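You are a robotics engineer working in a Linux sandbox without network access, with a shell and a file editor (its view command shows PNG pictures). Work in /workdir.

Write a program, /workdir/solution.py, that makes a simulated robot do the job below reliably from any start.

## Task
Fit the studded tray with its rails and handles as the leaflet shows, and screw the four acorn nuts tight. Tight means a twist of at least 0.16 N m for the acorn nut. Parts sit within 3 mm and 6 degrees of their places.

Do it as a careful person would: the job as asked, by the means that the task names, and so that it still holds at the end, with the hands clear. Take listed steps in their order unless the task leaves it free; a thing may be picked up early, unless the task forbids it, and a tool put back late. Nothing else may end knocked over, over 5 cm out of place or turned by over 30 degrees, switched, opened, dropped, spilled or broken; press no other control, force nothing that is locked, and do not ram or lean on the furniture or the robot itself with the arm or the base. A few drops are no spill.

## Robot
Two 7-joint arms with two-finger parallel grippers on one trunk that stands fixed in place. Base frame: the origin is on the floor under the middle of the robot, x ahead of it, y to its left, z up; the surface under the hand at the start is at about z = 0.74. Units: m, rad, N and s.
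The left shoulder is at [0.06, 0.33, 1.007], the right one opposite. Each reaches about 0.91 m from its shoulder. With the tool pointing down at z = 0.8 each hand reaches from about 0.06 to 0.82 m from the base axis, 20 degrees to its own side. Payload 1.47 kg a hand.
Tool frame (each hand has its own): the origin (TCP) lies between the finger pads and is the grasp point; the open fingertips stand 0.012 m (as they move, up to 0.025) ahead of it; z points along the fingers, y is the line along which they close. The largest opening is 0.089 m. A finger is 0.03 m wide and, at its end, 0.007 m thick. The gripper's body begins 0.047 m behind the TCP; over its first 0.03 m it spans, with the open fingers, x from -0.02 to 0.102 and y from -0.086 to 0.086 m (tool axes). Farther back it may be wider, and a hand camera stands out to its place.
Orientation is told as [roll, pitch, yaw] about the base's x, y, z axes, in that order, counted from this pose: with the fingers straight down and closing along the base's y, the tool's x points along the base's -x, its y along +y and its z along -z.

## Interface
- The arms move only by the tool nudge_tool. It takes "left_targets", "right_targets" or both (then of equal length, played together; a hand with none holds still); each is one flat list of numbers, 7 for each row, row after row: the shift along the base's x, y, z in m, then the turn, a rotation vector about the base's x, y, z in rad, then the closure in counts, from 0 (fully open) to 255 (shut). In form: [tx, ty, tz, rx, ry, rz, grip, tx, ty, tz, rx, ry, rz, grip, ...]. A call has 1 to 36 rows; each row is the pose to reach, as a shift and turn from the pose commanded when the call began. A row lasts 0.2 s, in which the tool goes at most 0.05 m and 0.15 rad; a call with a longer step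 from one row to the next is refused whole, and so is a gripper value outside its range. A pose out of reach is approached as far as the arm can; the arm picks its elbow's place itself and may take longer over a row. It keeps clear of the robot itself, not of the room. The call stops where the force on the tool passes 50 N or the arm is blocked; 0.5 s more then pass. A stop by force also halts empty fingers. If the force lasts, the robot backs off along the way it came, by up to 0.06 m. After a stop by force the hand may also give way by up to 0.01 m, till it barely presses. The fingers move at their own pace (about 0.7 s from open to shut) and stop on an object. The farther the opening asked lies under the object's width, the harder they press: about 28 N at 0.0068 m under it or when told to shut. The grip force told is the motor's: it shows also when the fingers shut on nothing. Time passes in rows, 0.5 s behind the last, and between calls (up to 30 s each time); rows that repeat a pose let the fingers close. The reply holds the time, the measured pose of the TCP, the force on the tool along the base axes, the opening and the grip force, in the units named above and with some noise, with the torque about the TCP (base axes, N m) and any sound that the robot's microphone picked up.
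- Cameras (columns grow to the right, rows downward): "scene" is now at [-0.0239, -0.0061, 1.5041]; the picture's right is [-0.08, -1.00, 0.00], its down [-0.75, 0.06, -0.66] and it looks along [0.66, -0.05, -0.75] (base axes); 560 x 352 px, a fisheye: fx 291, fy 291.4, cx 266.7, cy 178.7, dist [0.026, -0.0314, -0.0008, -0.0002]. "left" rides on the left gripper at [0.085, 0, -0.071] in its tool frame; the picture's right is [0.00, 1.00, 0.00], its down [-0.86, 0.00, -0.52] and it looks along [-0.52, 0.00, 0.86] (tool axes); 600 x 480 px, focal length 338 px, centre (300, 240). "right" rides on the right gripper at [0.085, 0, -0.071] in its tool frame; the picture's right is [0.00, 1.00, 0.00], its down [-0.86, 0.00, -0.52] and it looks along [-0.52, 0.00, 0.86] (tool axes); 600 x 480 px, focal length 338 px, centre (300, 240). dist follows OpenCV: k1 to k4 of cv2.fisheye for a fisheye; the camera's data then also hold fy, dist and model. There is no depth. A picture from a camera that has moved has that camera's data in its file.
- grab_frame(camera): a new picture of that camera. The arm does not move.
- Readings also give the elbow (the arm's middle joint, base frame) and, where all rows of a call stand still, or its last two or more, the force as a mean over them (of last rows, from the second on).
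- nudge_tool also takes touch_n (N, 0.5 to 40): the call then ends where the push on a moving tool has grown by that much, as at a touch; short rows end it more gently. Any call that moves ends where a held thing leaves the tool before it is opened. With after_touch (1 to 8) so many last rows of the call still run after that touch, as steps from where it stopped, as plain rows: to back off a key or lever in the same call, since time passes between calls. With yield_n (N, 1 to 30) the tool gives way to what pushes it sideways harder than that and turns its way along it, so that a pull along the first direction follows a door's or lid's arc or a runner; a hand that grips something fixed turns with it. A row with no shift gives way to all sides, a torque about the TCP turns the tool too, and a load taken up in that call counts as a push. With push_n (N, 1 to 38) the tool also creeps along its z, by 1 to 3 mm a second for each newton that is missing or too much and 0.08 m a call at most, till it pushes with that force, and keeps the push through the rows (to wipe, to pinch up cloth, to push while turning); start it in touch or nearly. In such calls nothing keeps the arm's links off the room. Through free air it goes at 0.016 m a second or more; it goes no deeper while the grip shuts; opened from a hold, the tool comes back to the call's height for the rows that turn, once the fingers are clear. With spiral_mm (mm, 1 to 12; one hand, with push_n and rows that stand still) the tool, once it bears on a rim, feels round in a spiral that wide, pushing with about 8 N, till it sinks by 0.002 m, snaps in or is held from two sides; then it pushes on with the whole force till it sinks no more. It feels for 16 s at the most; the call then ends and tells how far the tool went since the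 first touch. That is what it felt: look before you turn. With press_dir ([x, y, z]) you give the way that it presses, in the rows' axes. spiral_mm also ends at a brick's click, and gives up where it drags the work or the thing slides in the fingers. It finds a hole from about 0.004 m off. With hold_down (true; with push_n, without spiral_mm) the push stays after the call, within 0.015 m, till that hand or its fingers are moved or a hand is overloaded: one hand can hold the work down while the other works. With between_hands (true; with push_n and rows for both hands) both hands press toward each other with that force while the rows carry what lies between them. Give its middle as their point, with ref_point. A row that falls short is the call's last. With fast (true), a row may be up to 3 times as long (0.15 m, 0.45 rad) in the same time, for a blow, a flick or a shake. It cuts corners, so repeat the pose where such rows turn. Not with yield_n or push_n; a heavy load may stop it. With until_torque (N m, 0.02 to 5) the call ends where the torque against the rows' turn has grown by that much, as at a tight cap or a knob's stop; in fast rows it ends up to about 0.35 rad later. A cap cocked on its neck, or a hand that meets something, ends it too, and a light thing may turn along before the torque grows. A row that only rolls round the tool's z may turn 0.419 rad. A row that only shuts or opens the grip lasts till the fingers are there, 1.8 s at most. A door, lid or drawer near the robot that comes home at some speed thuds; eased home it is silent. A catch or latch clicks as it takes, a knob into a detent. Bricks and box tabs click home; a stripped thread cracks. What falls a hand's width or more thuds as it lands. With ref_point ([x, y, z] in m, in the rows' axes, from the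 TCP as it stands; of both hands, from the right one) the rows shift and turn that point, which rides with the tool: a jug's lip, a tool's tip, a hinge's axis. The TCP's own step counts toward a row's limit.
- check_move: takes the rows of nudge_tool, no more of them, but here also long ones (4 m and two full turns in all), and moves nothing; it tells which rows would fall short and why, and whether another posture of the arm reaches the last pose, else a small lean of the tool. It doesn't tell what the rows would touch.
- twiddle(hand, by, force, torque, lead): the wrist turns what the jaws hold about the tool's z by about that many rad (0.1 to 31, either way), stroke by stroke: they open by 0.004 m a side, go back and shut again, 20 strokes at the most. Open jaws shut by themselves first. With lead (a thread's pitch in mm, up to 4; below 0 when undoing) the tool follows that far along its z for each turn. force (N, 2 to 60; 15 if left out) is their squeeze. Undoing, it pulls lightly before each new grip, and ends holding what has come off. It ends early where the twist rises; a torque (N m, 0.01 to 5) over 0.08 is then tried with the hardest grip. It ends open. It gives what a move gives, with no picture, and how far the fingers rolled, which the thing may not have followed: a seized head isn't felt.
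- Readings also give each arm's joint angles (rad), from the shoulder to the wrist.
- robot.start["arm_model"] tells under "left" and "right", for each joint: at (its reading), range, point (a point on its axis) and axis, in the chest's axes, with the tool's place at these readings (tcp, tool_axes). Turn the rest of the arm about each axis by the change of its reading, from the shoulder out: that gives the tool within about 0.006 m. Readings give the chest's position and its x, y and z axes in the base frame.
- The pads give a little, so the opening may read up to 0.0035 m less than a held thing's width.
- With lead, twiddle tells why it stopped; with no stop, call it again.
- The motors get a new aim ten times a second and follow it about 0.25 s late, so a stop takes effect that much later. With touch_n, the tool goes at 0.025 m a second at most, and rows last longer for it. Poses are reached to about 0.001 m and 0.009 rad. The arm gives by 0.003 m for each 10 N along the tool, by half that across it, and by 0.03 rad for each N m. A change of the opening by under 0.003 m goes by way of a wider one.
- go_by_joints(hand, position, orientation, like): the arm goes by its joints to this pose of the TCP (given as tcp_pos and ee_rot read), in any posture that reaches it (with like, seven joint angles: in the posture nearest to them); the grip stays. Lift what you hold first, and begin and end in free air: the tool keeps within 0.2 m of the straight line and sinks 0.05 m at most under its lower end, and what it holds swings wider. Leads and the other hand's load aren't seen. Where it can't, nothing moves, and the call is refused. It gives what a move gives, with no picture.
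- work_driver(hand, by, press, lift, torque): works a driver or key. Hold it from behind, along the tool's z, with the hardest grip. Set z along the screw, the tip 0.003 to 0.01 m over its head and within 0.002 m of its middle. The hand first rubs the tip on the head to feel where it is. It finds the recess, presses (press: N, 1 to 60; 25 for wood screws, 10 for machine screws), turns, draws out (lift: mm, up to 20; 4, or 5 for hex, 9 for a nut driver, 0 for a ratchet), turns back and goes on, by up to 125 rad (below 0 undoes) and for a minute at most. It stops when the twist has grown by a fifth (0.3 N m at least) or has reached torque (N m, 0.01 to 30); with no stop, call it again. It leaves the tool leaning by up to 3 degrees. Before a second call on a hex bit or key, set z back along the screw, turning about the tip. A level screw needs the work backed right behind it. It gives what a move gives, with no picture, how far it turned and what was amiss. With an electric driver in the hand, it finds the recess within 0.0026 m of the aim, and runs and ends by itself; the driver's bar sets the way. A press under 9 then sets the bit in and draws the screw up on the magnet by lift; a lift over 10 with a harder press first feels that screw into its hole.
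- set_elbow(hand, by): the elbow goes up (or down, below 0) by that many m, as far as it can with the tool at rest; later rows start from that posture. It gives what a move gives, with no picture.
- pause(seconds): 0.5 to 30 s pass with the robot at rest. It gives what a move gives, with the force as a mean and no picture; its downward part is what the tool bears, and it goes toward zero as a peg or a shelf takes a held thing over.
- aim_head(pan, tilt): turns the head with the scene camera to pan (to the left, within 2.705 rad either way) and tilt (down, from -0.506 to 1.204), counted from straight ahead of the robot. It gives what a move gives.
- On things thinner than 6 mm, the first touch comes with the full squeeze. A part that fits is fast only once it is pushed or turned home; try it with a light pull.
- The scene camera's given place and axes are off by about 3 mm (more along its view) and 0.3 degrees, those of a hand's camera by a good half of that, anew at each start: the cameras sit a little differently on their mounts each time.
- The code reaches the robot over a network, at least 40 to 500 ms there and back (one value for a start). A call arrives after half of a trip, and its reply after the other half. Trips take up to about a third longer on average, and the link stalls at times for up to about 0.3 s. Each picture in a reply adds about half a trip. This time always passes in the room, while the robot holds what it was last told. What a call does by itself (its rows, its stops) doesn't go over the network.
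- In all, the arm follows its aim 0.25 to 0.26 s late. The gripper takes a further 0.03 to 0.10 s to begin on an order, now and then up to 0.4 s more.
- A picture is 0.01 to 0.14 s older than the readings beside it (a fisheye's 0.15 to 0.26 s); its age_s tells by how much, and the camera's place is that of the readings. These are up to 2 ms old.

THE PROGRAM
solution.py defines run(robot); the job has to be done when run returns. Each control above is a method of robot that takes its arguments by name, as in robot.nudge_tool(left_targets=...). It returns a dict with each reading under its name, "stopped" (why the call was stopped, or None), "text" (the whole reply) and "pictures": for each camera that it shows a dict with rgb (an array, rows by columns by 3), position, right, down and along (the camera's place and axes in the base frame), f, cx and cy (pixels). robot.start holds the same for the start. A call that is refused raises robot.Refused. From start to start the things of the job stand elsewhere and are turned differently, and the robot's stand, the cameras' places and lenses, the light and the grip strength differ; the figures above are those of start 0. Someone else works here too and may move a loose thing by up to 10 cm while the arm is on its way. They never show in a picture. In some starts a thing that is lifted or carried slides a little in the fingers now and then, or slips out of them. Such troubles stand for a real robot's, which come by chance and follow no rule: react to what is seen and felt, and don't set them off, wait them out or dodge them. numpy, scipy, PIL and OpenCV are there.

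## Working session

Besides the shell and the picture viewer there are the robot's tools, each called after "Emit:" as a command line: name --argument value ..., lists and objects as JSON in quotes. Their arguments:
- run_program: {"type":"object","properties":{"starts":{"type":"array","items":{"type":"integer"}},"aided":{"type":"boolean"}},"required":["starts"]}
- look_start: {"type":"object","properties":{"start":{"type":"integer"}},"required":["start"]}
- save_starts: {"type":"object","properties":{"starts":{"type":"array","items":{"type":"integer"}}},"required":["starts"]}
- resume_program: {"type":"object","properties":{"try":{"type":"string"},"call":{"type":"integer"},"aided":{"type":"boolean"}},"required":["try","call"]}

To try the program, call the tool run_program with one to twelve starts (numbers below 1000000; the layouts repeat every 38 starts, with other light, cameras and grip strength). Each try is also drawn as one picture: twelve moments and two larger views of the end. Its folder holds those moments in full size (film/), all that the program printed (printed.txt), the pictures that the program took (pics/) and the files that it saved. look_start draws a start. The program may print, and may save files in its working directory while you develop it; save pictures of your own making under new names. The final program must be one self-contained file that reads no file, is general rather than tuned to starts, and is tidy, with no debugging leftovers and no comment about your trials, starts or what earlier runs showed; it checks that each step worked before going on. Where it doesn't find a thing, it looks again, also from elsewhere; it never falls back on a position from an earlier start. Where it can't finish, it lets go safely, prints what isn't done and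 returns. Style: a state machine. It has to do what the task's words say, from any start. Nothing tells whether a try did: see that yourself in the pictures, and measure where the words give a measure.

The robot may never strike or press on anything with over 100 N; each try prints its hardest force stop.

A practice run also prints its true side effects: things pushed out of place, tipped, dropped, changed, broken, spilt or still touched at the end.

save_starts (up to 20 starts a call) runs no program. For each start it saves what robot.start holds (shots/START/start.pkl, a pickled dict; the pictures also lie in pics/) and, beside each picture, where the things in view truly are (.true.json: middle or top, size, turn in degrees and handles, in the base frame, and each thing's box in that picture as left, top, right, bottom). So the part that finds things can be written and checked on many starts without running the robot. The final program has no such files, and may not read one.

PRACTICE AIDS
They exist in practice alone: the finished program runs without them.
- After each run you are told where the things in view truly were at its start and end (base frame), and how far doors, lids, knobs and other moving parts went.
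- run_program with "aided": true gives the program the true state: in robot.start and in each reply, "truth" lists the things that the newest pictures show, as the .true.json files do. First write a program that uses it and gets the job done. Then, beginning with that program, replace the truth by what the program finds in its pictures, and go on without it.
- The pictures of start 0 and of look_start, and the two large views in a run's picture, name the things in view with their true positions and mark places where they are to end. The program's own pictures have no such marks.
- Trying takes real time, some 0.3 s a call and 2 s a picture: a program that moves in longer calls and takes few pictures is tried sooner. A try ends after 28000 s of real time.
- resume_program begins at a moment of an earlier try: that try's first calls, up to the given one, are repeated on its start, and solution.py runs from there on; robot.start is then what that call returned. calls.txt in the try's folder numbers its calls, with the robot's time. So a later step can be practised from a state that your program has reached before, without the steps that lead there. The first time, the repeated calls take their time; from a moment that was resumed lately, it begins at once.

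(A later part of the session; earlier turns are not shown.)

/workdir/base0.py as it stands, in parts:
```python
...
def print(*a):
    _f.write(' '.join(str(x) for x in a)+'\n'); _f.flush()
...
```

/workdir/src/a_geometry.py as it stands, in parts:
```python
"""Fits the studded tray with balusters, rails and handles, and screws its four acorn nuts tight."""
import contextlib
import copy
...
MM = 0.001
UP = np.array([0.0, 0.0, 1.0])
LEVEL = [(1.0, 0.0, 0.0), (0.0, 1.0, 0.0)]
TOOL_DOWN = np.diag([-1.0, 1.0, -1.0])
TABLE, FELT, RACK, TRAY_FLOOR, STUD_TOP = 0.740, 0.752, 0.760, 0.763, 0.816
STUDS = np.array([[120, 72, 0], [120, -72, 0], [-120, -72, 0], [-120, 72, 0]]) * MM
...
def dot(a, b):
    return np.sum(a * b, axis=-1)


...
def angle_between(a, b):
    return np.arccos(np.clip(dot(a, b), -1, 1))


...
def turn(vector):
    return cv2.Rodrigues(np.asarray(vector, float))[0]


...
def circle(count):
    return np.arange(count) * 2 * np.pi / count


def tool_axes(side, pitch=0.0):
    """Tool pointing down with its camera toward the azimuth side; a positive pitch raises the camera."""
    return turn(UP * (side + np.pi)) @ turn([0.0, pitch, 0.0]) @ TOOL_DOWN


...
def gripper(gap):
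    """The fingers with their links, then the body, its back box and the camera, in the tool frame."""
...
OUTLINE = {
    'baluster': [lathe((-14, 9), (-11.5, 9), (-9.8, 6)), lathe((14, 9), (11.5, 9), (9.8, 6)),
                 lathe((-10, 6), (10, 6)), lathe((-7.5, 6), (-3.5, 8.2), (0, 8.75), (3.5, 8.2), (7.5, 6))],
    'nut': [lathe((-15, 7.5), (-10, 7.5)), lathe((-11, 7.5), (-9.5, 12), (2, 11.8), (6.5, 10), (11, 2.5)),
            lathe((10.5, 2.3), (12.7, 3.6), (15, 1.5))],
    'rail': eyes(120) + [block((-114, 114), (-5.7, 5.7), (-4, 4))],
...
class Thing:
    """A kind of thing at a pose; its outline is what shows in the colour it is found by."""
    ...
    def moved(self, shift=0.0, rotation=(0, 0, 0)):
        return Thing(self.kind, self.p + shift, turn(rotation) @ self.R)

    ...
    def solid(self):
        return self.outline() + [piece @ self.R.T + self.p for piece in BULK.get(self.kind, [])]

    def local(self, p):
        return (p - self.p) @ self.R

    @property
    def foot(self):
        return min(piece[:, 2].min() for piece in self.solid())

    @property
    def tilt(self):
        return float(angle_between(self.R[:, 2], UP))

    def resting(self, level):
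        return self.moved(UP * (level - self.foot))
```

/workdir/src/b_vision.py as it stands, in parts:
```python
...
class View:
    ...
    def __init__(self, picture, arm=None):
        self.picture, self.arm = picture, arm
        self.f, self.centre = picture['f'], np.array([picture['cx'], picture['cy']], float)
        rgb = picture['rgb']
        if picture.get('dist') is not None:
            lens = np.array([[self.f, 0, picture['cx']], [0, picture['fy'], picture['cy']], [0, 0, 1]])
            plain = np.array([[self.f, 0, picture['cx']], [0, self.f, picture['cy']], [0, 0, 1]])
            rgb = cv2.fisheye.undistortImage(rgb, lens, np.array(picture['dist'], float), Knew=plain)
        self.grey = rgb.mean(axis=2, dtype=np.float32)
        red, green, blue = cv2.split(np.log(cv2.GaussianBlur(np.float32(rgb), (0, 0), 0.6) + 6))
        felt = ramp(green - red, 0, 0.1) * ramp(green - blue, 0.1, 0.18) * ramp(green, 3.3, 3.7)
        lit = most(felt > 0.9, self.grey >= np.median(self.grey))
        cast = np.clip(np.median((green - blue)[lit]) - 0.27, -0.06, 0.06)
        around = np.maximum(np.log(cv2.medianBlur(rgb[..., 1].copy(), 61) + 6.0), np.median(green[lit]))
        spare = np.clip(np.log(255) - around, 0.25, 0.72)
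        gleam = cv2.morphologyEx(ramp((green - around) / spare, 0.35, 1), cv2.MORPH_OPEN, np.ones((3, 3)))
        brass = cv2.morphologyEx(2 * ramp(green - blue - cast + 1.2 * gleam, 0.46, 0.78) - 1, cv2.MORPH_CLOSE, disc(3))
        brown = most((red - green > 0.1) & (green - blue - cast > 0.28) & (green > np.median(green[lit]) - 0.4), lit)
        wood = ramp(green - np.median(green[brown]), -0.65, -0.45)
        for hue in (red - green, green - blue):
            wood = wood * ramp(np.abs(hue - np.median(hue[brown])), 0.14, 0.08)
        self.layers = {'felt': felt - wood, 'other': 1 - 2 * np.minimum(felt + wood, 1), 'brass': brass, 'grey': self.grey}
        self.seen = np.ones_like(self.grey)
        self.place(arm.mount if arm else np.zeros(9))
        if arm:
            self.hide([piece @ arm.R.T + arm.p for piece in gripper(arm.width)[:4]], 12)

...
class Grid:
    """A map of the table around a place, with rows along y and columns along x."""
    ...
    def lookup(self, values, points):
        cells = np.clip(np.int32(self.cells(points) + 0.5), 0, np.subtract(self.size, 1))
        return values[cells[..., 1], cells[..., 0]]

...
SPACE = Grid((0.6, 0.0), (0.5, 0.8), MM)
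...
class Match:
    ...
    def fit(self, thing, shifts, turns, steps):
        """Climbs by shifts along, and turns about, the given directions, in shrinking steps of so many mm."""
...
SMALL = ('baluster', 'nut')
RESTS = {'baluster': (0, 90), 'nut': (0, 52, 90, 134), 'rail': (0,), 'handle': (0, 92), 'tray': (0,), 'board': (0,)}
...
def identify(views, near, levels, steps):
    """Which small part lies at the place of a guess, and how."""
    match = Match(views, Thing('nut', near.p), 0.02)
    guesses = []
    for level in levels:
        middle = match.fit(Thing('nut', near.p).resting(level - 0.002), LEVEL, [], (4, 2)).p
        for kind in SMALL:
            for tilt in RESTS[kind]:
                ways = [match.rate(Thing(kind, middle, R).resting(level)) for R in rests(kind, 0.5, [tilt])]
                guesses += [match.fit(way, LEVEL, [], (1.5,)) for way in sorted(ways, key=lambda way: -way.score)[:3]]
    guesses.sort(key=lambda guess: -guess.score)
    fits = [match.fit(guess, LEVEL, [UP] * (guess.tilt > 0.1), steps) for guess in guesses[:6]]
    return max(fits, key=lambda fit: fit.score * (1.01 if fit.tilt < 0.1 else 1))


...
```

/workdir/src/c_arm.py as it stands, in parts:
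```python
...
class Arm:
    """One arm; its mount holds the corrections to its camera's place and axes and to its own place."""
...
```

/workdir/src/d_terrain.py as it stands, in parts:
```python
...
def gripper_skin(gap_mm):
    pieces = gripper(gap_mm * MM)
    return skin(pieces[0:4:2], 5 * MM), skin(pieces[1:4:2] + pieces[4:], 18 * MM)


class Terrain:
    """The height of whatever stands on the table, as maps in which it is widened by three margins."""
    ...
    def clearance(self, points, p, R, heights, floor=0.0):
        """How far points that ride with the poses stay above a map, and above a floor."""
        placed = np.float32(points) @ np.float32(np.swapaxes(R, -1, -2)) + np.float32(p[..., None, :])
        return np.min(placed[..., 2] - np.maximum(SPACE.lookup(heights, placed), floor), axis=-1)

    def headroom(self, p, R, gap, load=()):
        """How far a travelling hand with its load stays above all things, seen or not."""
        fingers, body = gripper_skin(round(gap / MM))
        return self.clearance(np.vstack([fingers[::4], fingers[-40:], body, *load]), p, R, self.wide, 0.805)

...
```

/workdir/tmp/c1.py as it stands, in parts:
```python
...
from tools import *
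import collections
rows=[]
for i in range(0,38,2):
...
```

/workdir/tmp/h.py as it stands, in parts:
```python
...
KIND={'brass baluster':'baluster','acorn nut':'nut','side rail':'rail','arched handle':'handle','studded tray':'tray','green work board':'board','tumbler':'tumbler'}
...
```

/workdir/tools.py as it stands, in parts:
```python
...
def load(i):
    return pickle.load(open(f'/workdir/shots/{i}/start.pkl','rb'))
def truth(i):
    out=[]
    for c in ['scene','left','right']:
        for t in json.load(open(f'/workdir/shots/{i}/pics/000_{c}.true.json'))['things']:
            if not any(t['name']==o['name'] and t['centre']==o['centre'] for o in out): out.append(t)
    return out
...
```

```bash
cd /workdir && python - <<'EOF'
s=open('src/b_vision.py').read()
s=s.replace("""                guesses += [match.fit(way, LEVEL, [], (1.5,)) for way in sorted(ways, key=lambda way: -way.score)[:3]]
""","""                ways.sort(key=lambda way: -way.score)
                guesses += [match.fit(way, LEVEL, [], steps[:2]) for way in ways[:2 * len(steps) ** 2]]
""")
s=s.replace("gripper(arm.width)[:4]], 12)","gripper(arm.width)[:4]], 6)")
open('src/b_vision.py','w').write(s)
s=open('src/a_geometry.py').read()
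s=s.replace('''    def local(self, p):
        return (p - self.p) @ self.R
''','''    def local(self, p):
        return (p - self.p) @ self.R

    def carried(self, p, R):
        """This thing, given in a frame, as seen from outside when that frame has the pose p, R."""
        return Thing(self.kind, p + R @ self.p, R @ self.R)

    def within(self, p, R):
        return Thing(self.kind, (self.p - p) @ R, R.T @ self.R)

    def frame_at(self, goal):
        """The pose of this thing's frame that brings the thing to the goal."""
        R = goal.R @ self.R.T
        return goal.p - R @ self.p, R
''')
s+='''

SEATS = ([Thing('baluster', stud + 14 * MM * UP) for stud in STUDS]
         + [Thing('rail', np.array([0, y, 32]) * MM) for y in (72, -72)]
         + [Thing('handle', np.array([x, 0, 40]) * MM, turn(UP * np.pi / 2)) for x in (120, -120)]
         + [Thing('nut', stud + 59 * MM * UP, turn(UP * np.pi / 2)) for stud in STUDS])
'''
open('src/a_geometry.py','w').write(s)
EOF
cat > src/e_planner.py <<'EOF'


# ---------------------------------------------------------------- choosing grips and places

WIDTH = {'baluster': 17.5 * MM, 'rail': 12 * MM, 'handle': 15.5 * MM, 'nut': 25 * MM}
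GRIP_LINE = {'baluster': ((0, 0, 0), (0, 0, 12.7)), 'rail': ((0, 0, 0), (12, 0, 0)),
             'handle': ((0, 0, 39.5), (14, 0, 0)), 'nut': ((0, 0, -2.5), (0, 0, 5.5))}
SWING = 0.6

Grip = collections.namedtuple('Grip', 'held merit lean')
Goal = collections.namedtuple('Goal', 'thing merit seat')
Plan = collections.namedtuple('Plan', 'merit arm gap grip source goal')


def opening(kind, spare=8 * MM):
    return WIDTH[kind] + spare


@functools.lru_cache
def grips(kind):
    """The ways to have a part between the pads, each as the part's pose in the tool frame."""
    middle, half = np.array(GRIP_LINE[kind]) * MM
    pitches = np.arange(-16, 17) * 0.15 if kind in SMALL else np.arange(-4, 5) * 0.2
    rolls = [0, *np.outer((1, -1), (0.25, 0.5, 1.2, 1.4, 1.6)).ravel()] if kind == 'handle' else [0]
    found = []
    for pitch, roll in itertools.product(pitches, rolls):
        R = (turn([roll, 0, 0]) @ turn([0, pitch, 0]) @ TOOL_DOWN).T
        for depth, offset in itertools.product((0.5, 2, 3.5, 5, 6.5, 8, 11), (0, 4, -4, 8, -8)):
            place = np.array([offset, 0, 25 - depth]) * MM
            contacts = (place + np.outer((-1, 0, 1), R @ half)) / MM
            inset = np.median(np.minimum(25 - contacts[:, 2], 15 - abs(contacts[:, 0])))
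            if inset > 0.4:
                merit = 0.2 * min(inset, 7 if kind == 'handle' else 5) - 0.02 * (abs(offset) + depth) - 0.5 * np.hypot(pitch, roll)
                found.append(Grip(Thing(kind, place - R @ middle, R), merit, (pitch, roll)))
    return found


def screwing_grips():
    """The shallow, nearly straight grips that leave the fingertips above the handle's eye."""
    return [grip for grip in grips('nut') if abs(grip.lean[0]) < 0.35 and abs(grip.held.local(25 * MM * UP) + 3 * MM * UP).max() < MM]


def twins(thing, count=24):
    """The poses in which a thing looks the same."""
    spins = circle(count if thing.kind in SMALL else 2)
    return [Thing(thing.kind, thing.p, thing.R @ turn(UP * spin)) for spin in spins]


def sources(part):
    """The poses that a loose part may be taken to have; a rail rolls square as the pads close on it."""
    rolls = {'baluster': (0, np.pi), 'rail': (0, 0.1, -0.1, 0.2, -0.2, 0.3, -0.3, 0.4, -0.4)}.get(part.kind, (0,))
    return [Goal(Thing(part.kind, twin.p, twin.R @ turn([roll, 0, 0])), -4 * abs(roll) * (part.kind == 'rail'), None)
            for twin in twins(part) for roll in rolls]


def seat_goals(tray, seats):
    """Poses on the studs; a baluster may be let go above its seat, a nut is rated in the middle of a stroke."""
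    goals = []
    for seat in seats:
        thing = SEATS[seat].carried(tray.p, tray.R)
        for lift in (0, 0.012, 0.025) if thing.kind == 'baluster' else (0,):
            goals += [Goal(twin, -30 * lift, seat) for twin in twins(thing.moved(UP * lift), 2 if thing.kind == 'nut' else 16)]
    return goals


def rest_goals(kind, terrain, board, arms):
    """Poses on free spots of the felt, the more upright and the better in reach of both arms the better."""
    grid = Grid(board.p, (0.2, 0.32), 4 * MM)
    points = grid.points() + FELT * UP
    free = np.all(np.abs(board.local(points)[..., :2]) < [0.2, 0.32], axis=-1) & (SPACE.lookup(terrain.tight, points) < FELT + MM)
    room = cv2.distanceTransform(np.uint8(free), cv2.DIST_L2, 5) * grid.cell
    shared = np.minimum(*(arm.ease(points + 0.08 * UP, tool_axes(0)) for arm in arms))
    merit = 25 * np.minimum(room, 0.06) + np.clip(shared, -2, 0.6)
    merit[(room < 0.022) | np.any(np.abs(board.local(points)[..., :2]) > [0.155, 0.275], axis=-1)] = -np.inf
    tilts = {0: 0, 12: -0.5, 22: -1.5} if kind in SMALL else {0: 0}
    tilts.update({tilt: -3 - tilt / 50 for tilt in RESTS[kind][1:3]})
    goals = []
    while merit.max() > -np.inf and len(goals) < 400:
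        cell = np.unravel_index(merit.argmax(), merit.shape)
        for tilt, yaw in itertools.product({sign * tilt for tilt in tilts for sign in (1, -1)}, circle(12)):
            lean = np.radians([tilt, 0, 0] if kind == 'handle' else [0, tilt, 0])
            thing = Thing(kind, points[cell], turn(UP * yaw) @ turn(lean)).resting(FELT)
            outline = np.linspace(-1, 1, 40)[:, None] * np.abs(np.vstack(OUTLINE[kind])[:, 0]).max() * thing.R[:, 0] + thing.p
            if np.all(np.abs(SPACE.lookup(terrain.wide, np.vstack([outline, *thing.solid()])) - FELT) < MM):
                goals.append(Goal(thing, merit[cell] + tilts[abs(tilt)], None))
        merit[np.linalg.norm(points - points[cell], axis=-1) < 0.05] = -np.inf
    return goals


def best_goals(arm, terrain, gap, options, goals, luck):
    """For each grip the merit of the best goal that the hand can get to, and that goal."""
    merit = np.array([goal.merit for goal in goals]) + luck * np.random.rand(len(options), len(goals))
    R = np.array([goal.thing.R for goal in goals]) @ np.array([grip.held.R.T for grip in options])[:, None]
    places = np.array([goal.thing.p for goal in goals]) + 0 * merit[..., None]
    p = places - dot(R, np.array([grip.held.p for grip in options])[:, None, None])
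    live = R[..., 2, 2] < 0.1
    screwing = goals[0].thing.kind == 'nut' and goals[0].seat is not None
    ease = np.ones_like(merit)
    for swing, lift in ((SWING, 0.04), (-SWING, 0)) if screwing else ((0, 0), (0, 0.07)):
        swung = turn(swing * UP)
        ease[live] = np.minimum(ease[live], arm.ease(places[live] + (p - places)[live] @ swung.T + lift * UP, swung @ R[live]))
        live &= ease > 0
    merit = np.where(live, merit + np.minimum(ease, 0.7), -np.inf)
    best, chosen = np.full(len(options), -np.inf), np.zeros(len(options), int)
    while True:
        rows = np.flatnonzero(merit.max(axis=1) > best)
        if not len(rows):
            return best, [goals[k] for k in chosen]
        columns = merit[rows].argmax(axis=1)
        rated = merit[rows, columns] - terrain.crowding(p[rows, columns], R[rows, columns], gap)
        chosen[rows] = np.where(rated > best[rows], columns, chosen[rows])
        best[rows], merit[rows, columns] = np.maximum(best[rows], rated), -np.inf


def plan_move(part, options, goals, arms, terrain, luck):
    """The best way for one of the arms to take the part to one of the goals, or None."""
    plans = []
    for spare in (8 * MM, 4 * MM):
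        gap = opening(part.kind, spare)
        for preference, arm in enumerate(arms if goals and not plans else ()):
            merits, starts = best_goals(arm, terrain, gap, options, sources(part), luck)
            kept = collections.defaultdict(list)
            for merit, grip, start in sorted(zip(merits, options, starts), key=lambda pick: -pick[0] - pick[1].merit):
                if merit > -np.inf and len(kept[grip.lean]) < 6:
                    kept[grip.lean].append((merit + grip.merit - 0.2 * preference, grip, start.thing))
            picks = sum(kept.values(), [])
            if picks:
                ends = zip(*best_goals(arm, terrain, gap, [grip for _, grip, _ in picks], goals, luck))
                plans += [Plan(merit + more, arm, gap, grip, start, goal)
                          for (merit, grip, start), (more, goal) in zip(picks, ends) if more > -np.inf]
    return max(plans, key=lambda plan: plan.merit, default=None)
EOF
python - <<'EOF'
s=open('/workdir/src/d_terrain.py').read()
s=s.replace('''    def headroom(self''','''    def crowding(self, p, R, gap):
        """How tight a spot the open hand is in: 0 with room all round, infinite where it would touch."""
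        fingers, body = gripper_skin(round(gap / MM))
        crowding = np.full(len(p), np.inf)
        clear = np.arange(len(p))
        for points, heights, margin in ((fingers[-40:], self.tight, MM), (body, self.wide, 2 * MM), (fingers, self.tight, MM)):
            clear = clear[self.clearance(points, p[clear], R[clear], heights) > margin]
        crowding[clear] = 0.6 * (self.clearance(fingers, p[clear], R[clear], self.roomy) < MM)
        crowding[clear] += np.clip(0.3 - 20 * self.clearance(body, p[clear], R[clear], self.wide), 0, 1)
        return crowding

    def headroom(self''')
open('/workdir/src/d_terrain.py','w').write(s)
s=open('/workdir/src/a_geometry.py').read()
s=s.replace("import contextlib","import collections\nimport contextlib")
open('/workdir/src/a_geometry.py','w').write(s)
EOF
cat >> tmp/h.py <<'EOF'
class FakeLink:
    def __init__(s): s.state=load(0)
def true_thing(t):
    k=KIND[t['name']]; yaw=np.radians(t['yaw']); tilt=np.radians(t['tilt']); c=np.array(t['centre'])
    if k in SMALL: return Thing(k,c,turn(UP*(yaw+np.pi/2))@turn([0,tilt if t['tilt']>10 else 0,0]))
    if k=='handle':
        R=turn(UP*yaw)@turn([tilt if t['tilt']>30 else 0,0,0]); return Thing(k,c-R[:,2]*0.021,R)
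    if k=='tray': return Thing(k,[c[0],c[1],TRAY_FLOOR],turn(UP*yaw))
    if k=='board': return Thing(k,[c[0],c[1],FELT],turn(UP*(yaw+np.pi/2)))
    return Thing(k,c,turn(UP*yaw))
def true_world(i):
    T=truth(i); th=[true_thing(t) for t in T if KIND.get(t['name']) not in(None,'tumbler')]
    b=[t for t in th if t.kind=='board'] or [Thing('board',np.mean([t.p for t in th if t.kind=='rail'],0)*[1,1,0]+[-0.14,0,FELT])]; b=b[0]
    tr=[t for t in th if t.kind=='tray'][0]; parts=[t for t in th if t.kind not in('board','tray')]
    H=np.full(SPACE.size[::-1],TABLE,np.float32); P=SPACE.points(); x,y=P[...,0]-b.p[0],P[...,1]-b.p[1]
    for dx in (0.06,0.141):
        for dy in (-0.362,-0.443,-0.524): H[np.hypot(x-dx,y-dy)<0.029]=0.802
    H[np.hypot((x-0.21)/1.1,y-0.495)<0.17]=0.802
    w=(x>0.22)&(y>-0.2)&(y<0.27); H[w]=np.clip(TABLE+3*(x-0.22),0.802,1.05)[w]
    return b,tr,parts,H
EOF
cat > tmp/t8.py <<'EOF'
exec(open('/workdir/tmp/h.py').read())
L=FakeLink(); arms=[Arm(L,'left'),Arm(L,'right')]
for i in eval(sys.argv[1]):
    b,tr,parts,H=true_world(i); done=[]; out=[]; t0=time.time()
    for kind in ('baluster','rail','handle','nut'):
        todo=sorted([p for p in parts if p.kind==kind],key=lambda p:(-round(p.tilt),p.p[0] if kind=='rail' else 0))
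        for part in todo:
            parts.remove(part); s='%s%d'%(kind[0],np.degrees(part.tilt))
            for step in range(4):
                ter=Terrain(H,[b,tr]+parts+[SEATS[k].carried(tr.p,tr.R) for k in done])
                seats=[k for k,x in enumerate(SEATS) if x.kind==kind and k not in done]
                pl=None
                if kind!='nut' or part.tilt<0.1: pl=plan_move(part,screwing_grips() if kind=='nut' else grips(kind),seat_goals(tr,seats),arms,ter,0.01)
                if pl is None: pl=plan_move(part,grips(kind),rest_goals(kind,ter,b,arms),arms,ter,0.01)
                if pl is None: s+=' FAIL'; done.append(seats[0]); break
                roll=angle_between(pl.source.R[:,2],part.R[:,2]) if kind=='rail' else pl.grip.lean[1]
                s+=':%s'%pl.arm.name[0]+('p%.2f'%pl.grip.lean[0] if abs(pl.grip.lean[0])>0.01 else '')+('r%.1f'%roll if abs(roll)>0.01 else '')+('!' if pl.gap<opening(kind)-1e-4 else '')
                if pl.goal.seat is not None:
                    done.append(pl.goal.seat); s+='^'*int(pl.goal.merit<0); break
                t=pl.goal.thing; s+='>%d'%round(np.degrees(t.tilt)); part=t if t.tilt>0.5 else Thing(kind,t.p,np.eye(3) if kind in SMALL else t.R).resting(FELT)
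            else: s+=' LOOP'; done.append(seats[0])
            if len(s)>4: out.append(s)
    print(i,'%.0fs'%(time.time()-t0),'  '.join(out),flush=True)
EOF
export OMP_NUM_THREADS=1; timeout 550 python tmp/t8.py "[0,1,8,22]"
```

```text
0 8s b0:lp-0.15  b0:lp0.30  b0:lp-0.45  r0:rp0.40  r0:rr0.3  h0:lp0.20r0.2  n0:rp0.15  n0:rp0.15>0:l
1 9s b90:lp1.35^  b0:lp-0.15  r0:lp0.20r0.1  n134 FAIL  n134 FAIL
8 7s b0:lp-0.15  b0:lp-0.15  b0:lp0.15  h92 FAIL  n0:lp-0.30  n0:lp0.30
22 7s b90:rp0.90^  b90:lp1.20^  b0:lp0.45^  r0:rr0.3  r0:rp-0.20r0.4  n90:lp-0.45>0:l  n0:lp0.30
```

```bash
cd /workdir && ls -la . src tmp && wc -l src/*.py && cat src/a_geometry.py
```

```text
.:
total 80
drwxr-xr-x  8 agent agent  4096 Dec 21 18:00 .
drwxr-xr-x 22 root  root   4096 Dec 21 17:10 ..
-rw-r--r--  1 agent agent  3736 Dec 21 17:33 base0.py
drwxr-xr-x  2 agent agent  4096 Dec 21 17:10 pics
drwxr-xr-x 31 agent agent  4096 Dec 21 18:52 runs
drwxr-xr-x 40 agent agent  4096 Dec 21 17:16 shots
-rw-r--r--  1 agent agent 35963 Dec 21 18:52 solution.py
drwxr-xr-x  2 agent agent  4096 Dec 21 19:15 src
drwxr-xr-x  3 agent agent  4096 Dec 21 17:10 start0
drwxr-xr-x  2 agent agent  4096 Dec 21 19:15 tmp
-rw-r--r--  1 agent agent  1611 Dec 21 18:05 tools.py

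src:
total 76
drwxr-xr-x 2 agent agent  4096 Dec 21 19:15 .
drwxr-xr-x 8 agent agent  4096 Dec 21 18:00 ..
-rw-r--r-- 1 agent agent  6487 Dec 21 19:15 a_geometry.py
-rw-r--r-- 1 agent agent 20040 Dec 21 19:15 b_vision.py
-rw-r--r-- 1 agent agent  6426 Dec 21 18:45 c_arm.py
-rw-r--r-- 1 agent agent  1831 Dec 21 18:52 collect.py
-rw-r--r-- 1 agent agent  6002 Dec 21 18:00 core.py
-rw-r--r-- 1 agent agent  4970 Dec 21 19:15 d_terrain.py
-rw-r--r-- 1 agent agent  1622 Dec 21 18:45 dev.py
-rw-r--r-- 1 agent agent  7423 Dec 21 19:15 e_planner.py

tmp:
total 8084
drwxr-xr-x 2 agent agent    4096 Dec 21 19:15 .
drwxr-xr-x 8 agent agent    4096 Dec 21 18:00 ..
-rw-r--r-- 1 agent agent  826339 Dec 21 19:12 a.png
-rw-r--r-- 1 agent agent 3083751 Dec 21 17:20 b.png
-rw-r--r-- 1 agent agent    1388 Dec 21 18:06 c1.py
-rw-r--r-- 1 agent agent    1354 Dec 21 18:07 c2.py
-rw-r--r-- 1 agent agent     891 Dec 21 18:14 c3.py
-rw-r--r-- 1 agent agent     852 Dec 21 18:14 c4.py
-rw-r--r-- 1 agent agent     767 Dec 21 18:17 c5.py
-rw-r--r-- 1 agent agent    5534 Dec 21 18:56 cache.pkl
-rw-r--r-- 1 agent agent     432 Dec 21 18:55 cache.py
-rw-r--r-- 1 agent agent    1185 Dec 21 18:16 g1.py
-rw-r--r-- 1 agent agent    4933 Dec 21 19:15 h.py
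-rw-r--r-- 1 agent agent    1526 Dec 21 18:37 lay.py
-rw-r--r-- 1 agent agent   27637 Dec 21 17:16 layouts.txt
-rw-r--r-- 1 agent agent       0 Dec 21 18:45 log.txt
-rw-r--r-- 1 agent agent 2243803 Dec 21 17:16 m0.png
-rw-r--r-- 1 agent agent 1992694 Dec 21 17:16 m1.png
-rw-r--r-- 1 agent agent     282 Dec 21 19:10 o0
-rw-r--r-- 1 agent agent     108 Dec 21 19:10 o1
-rw-r--r-- 1 agent agent    1311 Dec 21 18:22 t1.py
-rw-r--r-- 1 agent agent    1838 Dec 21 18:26 t2.py
-rw-r--r-- 1 agent agent     238 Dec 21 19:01 t3.py
-rw-r--r-- 1 agent agent     892 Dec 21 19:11 t4.py
-rw-r--r-- 1 agent agent     779 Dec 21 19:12 t5.py
-rw-r--r-- 1 agent agent     971 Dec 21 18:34 t6.py
-rw-r--r-- 1 agent agent     519 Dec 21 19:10 t7.py
-rw-r--r-- 1 agent agent    1742 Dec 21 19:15 t8.py
  187 src/a_geometry.py
  382 src/b_vision.py
  137 src/c_arm.py
   27 src/collect.py
  160 src/core.py
   84 src/d_terrain.py
   18 src/dev.py
  131 src/e_planner.py
 1126 total
"""Fits the studded tray with balusters, rails and handles, and screws its four acorn nuts tight."""
import collections
import contextlib
import copy
import functools
import itertools

import cv2
import numpy as np
from scipy.optimize import least_squares
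from scipy.spatial import ConvexHull
from scipy.spatial.transform import Rotation

MM = 0.001
UP = np.array([0.0, 0.0, 1.0])
LEVEL = [(1.0, 0.0, 0.0), (0.0, 1.0, 0.0)]
TOOL_DOWN = np.diag([-1.0, 1.0, -1.0])
TABLE, FELT, RACK, TRAY_FLOOR, STUD_TOP = 0.740, 0.752, 0.760, 0.763, 0.816
STUDS = np.array([[120, 72, 0], [120, -72, 0], [-120, -72, 0], [-120, 72, 0]]) * MM


class Trouble(Exception):
    """A step did not work out."""


# ---------------------------------------------------------------- geometry

def unit(v):
    v = np.asarray(v, float)
    return v / np.maximum(np.linalg.norm(v, axis=-1, keepdims=True), 1e-12)


def dot(a, b):
    return np.sum(a * b, axis=-1)


def square_to(v, axis):
    return unit(v - dot(v, axis)[..., None] * axis)


def angle_between(a, b):
    return np.arccos(np.clip(dot(a, b), -1, 1))


def heading(angle):
    return np.array([np.cos(angle), np.sin(angle), 0.0])


def azimuth(v):
    return np.arctan2(v[1], v[0])


def wrap(angle):
    return (angle + np.pi) % (2 * np.pi) - np.pi


def apart(a, b):
    return np.hypot(a[0] - b[0], a[1] - b[1])


def turn(vector):
    return cv2.Rodrigues(np.asarray(vector, float))[0]


def rotvec(matrix):
    return Rotation.from_matrix(matrix).as_rotvec()


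def circle(count):
    return np.arange(count) * 2 * np.pi / count


def tool_axes(side, pitch=0.0):
    """Tool pointing down with its camera toward the azimuth side; a positive pitch raises the camera."""
    return turn(UP * (side + np.pi)) @ turn([0.0, pitch, 0.0]) @ TOOL_DOWN


# ---------------------------------------------------------------- shapes: lists of convex pieces, given in mm

def lathe(*profile, x=0.0):
    return np.array([[x + r * np.cos(a), r * np.sin(a), z] for z, r in profile for a in circle(20)]) * MM


def block(xs, ys, zs):
    return np.array(list(itertools.product(xs, ys, zs))) * MM


def rod(a, b, radius):
    along = unit(np.subtract(b, a))
    across = unit(np.cross(along, [0.1, 0.2, 1.0]))
    return np.array([end + radius * turn(along * t) @ across for end in (a, b) for t in circle(12)]) * MM


def wire(path, radius):
    return [rod(a, b, radius) for a, b in zip(path, path[1:])]


def eyes(x):
    return [lathe((-4, 8.7), (4, 8.7), x=s * x) for s in (1, -1)]


def rounded(x, y, z, radius):
    centres = [(x - radius, y - radius), (radius - x, y - radius), (radius - x, radius - y), (x - radius, radius - y)]
    path = [[*centre, z] + radius * heading((k + t) * np.pi / 2) for k, centre in enumerate(centres) for t in (0, 0.5, 1)]
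    return path + path[:1]


def gripper(gap):
    """The fingers with their links, then the body, its back box and the camera, in the tool frame."""
    y, tip = gap / MM / 2, np.interp(gap, [0.03, 0.06, 0.089], [25, 21, 12])
    pieces = []
    for s in (1, -1):
        finger = [(y, tip), (y + 7, tip), (y + 12, tip - 22), (y + 19, tip - 45), (y, tip - 50)]
        link = [(y + 19, tip - 45), (y + 52, tip - 72), (50, -80), (y, tip - 50)]
        pieces += [np.array([[x, s * a, b] for a, b in outline for x in (-half, half)]) * MM
                   for outline, half in ((finger, 15), (link, 10))]
    body = np.vstack([block((-20, 20), (-52, 52), (-47,)), block((-40, 40), (-53, 53), (-150, -290))])
    return pieces + [body, block((-54, -20), (-20, 20), (-120, -85)), block((66, 102), (-22, 22), (-90, -55))]


OUTLINE = {
    'baluster': [lathe((-14, 9), (-11.5, 9), (-9.8, 6)), lathe((14, 9), (11.5, 9), (9.8, 6)),
                 lathe((-10, 6), (10, 6)), lathe((-7.5, 6), (-3.5, 8.2), (0, 8.75), (3.5, 8.2), (7.5, 6))],
    'nut': [lathe((-15, 7.5), (-10, 7.5)), lathe((-11, 7.5), (-9.5, 12), (2, 11.8), (6.5, 10), (11, 2.5)),
            lathe((10.5, 2.3), (12.7, 3.6), (15, 1.5))],
    'rail': eyes(120) + [block((-114, 114), (-5.7, 5.7), (-4, 4))],
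    'handle': eyes(72) + [piece for s in (1, -1) for piece in
                          wire([(s * 66, 0, -1), (s * 52.5, 0, 1), (s * 45, 0, 18), (s * 37.5, 0, 34.5), (s * 28.5, 0, 39.5)], 3)],
    'barrel': [rod((-28, 0, 39.5), (28, 0, 39.5), 7.7)],
    'tray': [block((-133, 133), (-85, 85), (0,))],
    'board': [block((-176, 176), (-296, 296), (0,))],
}
BULK = {
    'handle': OUTLINE['barrel'],
    'tray': wire(rounded(135, 87, 3, 14), 2.5) + [lathe((53, 3)) + stud for stud in STUDS],
    'board': [block((-180, 180), (-300, 300), (0,))] + [block((100, 180), (s * 79, s * 91), (8,)) for s in (1, -1)]
             + [lathe((9, 2.5)) + np.array([x, y, 0]) * MM for x in (-102, 42) for y in (-190, 190)],
}


class Thing:
    """A kind of thing at a pose; its outline is what shows in the colour it is found by."""

    def __init__(self, kind, p, R=np.eye(3)):
        self.kind, self.p, self.R = kind, np.array(p, float), R
        self.score = self.cover = 0.0

    def moved(self, shift=0.0, rotation=(0, 0, 0)):
        return Thing(self.kind, self.p + shift, turn(rotation) @ self.R)

    def outline(self):
        return [piece @ self.R.T + self.p for piece in OUTLINE[self.kind]]

    def solid(self):
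        return self.outline() + [piece @ self.R.T + self.p for piece in BULK.get(self.kind, [])]

    def local(self, p):
        return (p - self.p) @ self.R

    def carried(self, p, R):
        """This thing, given in a frame, as seen from outside when that frame has the pose p, R."""
        return Thing(self.kind, p + R @ self.p, R @ self.R)

    def within(self, p, R):
        return Thing(self.kind, (self.p - p) @ R, R.T @ self.R)

    def frame_at(self, goal):
        """The pose of this thing's frame that brings the thing to the goal."""
        R = goal.R @ self.R.T
        return goal.p - R @ self.p, R

    @property
    def foot(self):
        return min(piece[:, 2].min() for piece in self.solid())

    @property
    def tilt(self):
        return float(angle_between(self.R[:, 2], UP))

    def resting(self, level):
        return self.moved(UP * (level - self.foot))


SEATS = ([Thing('baluster', stud + 14 * MM * UP) for stud in STUDS]
         + [Thing('rail', np.array([0, y, 32]) * MM) for y in (72, -72)]
         + [Thing('handle', np.array([x, 0, 40]) * MM, turn(UP * np.pi / 2)) for x in (120, -120)]
         + [Thing('nut', stud + 59 * MM * UP, turn(UP * np.pi / 2)) for stud in STUDS])
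```

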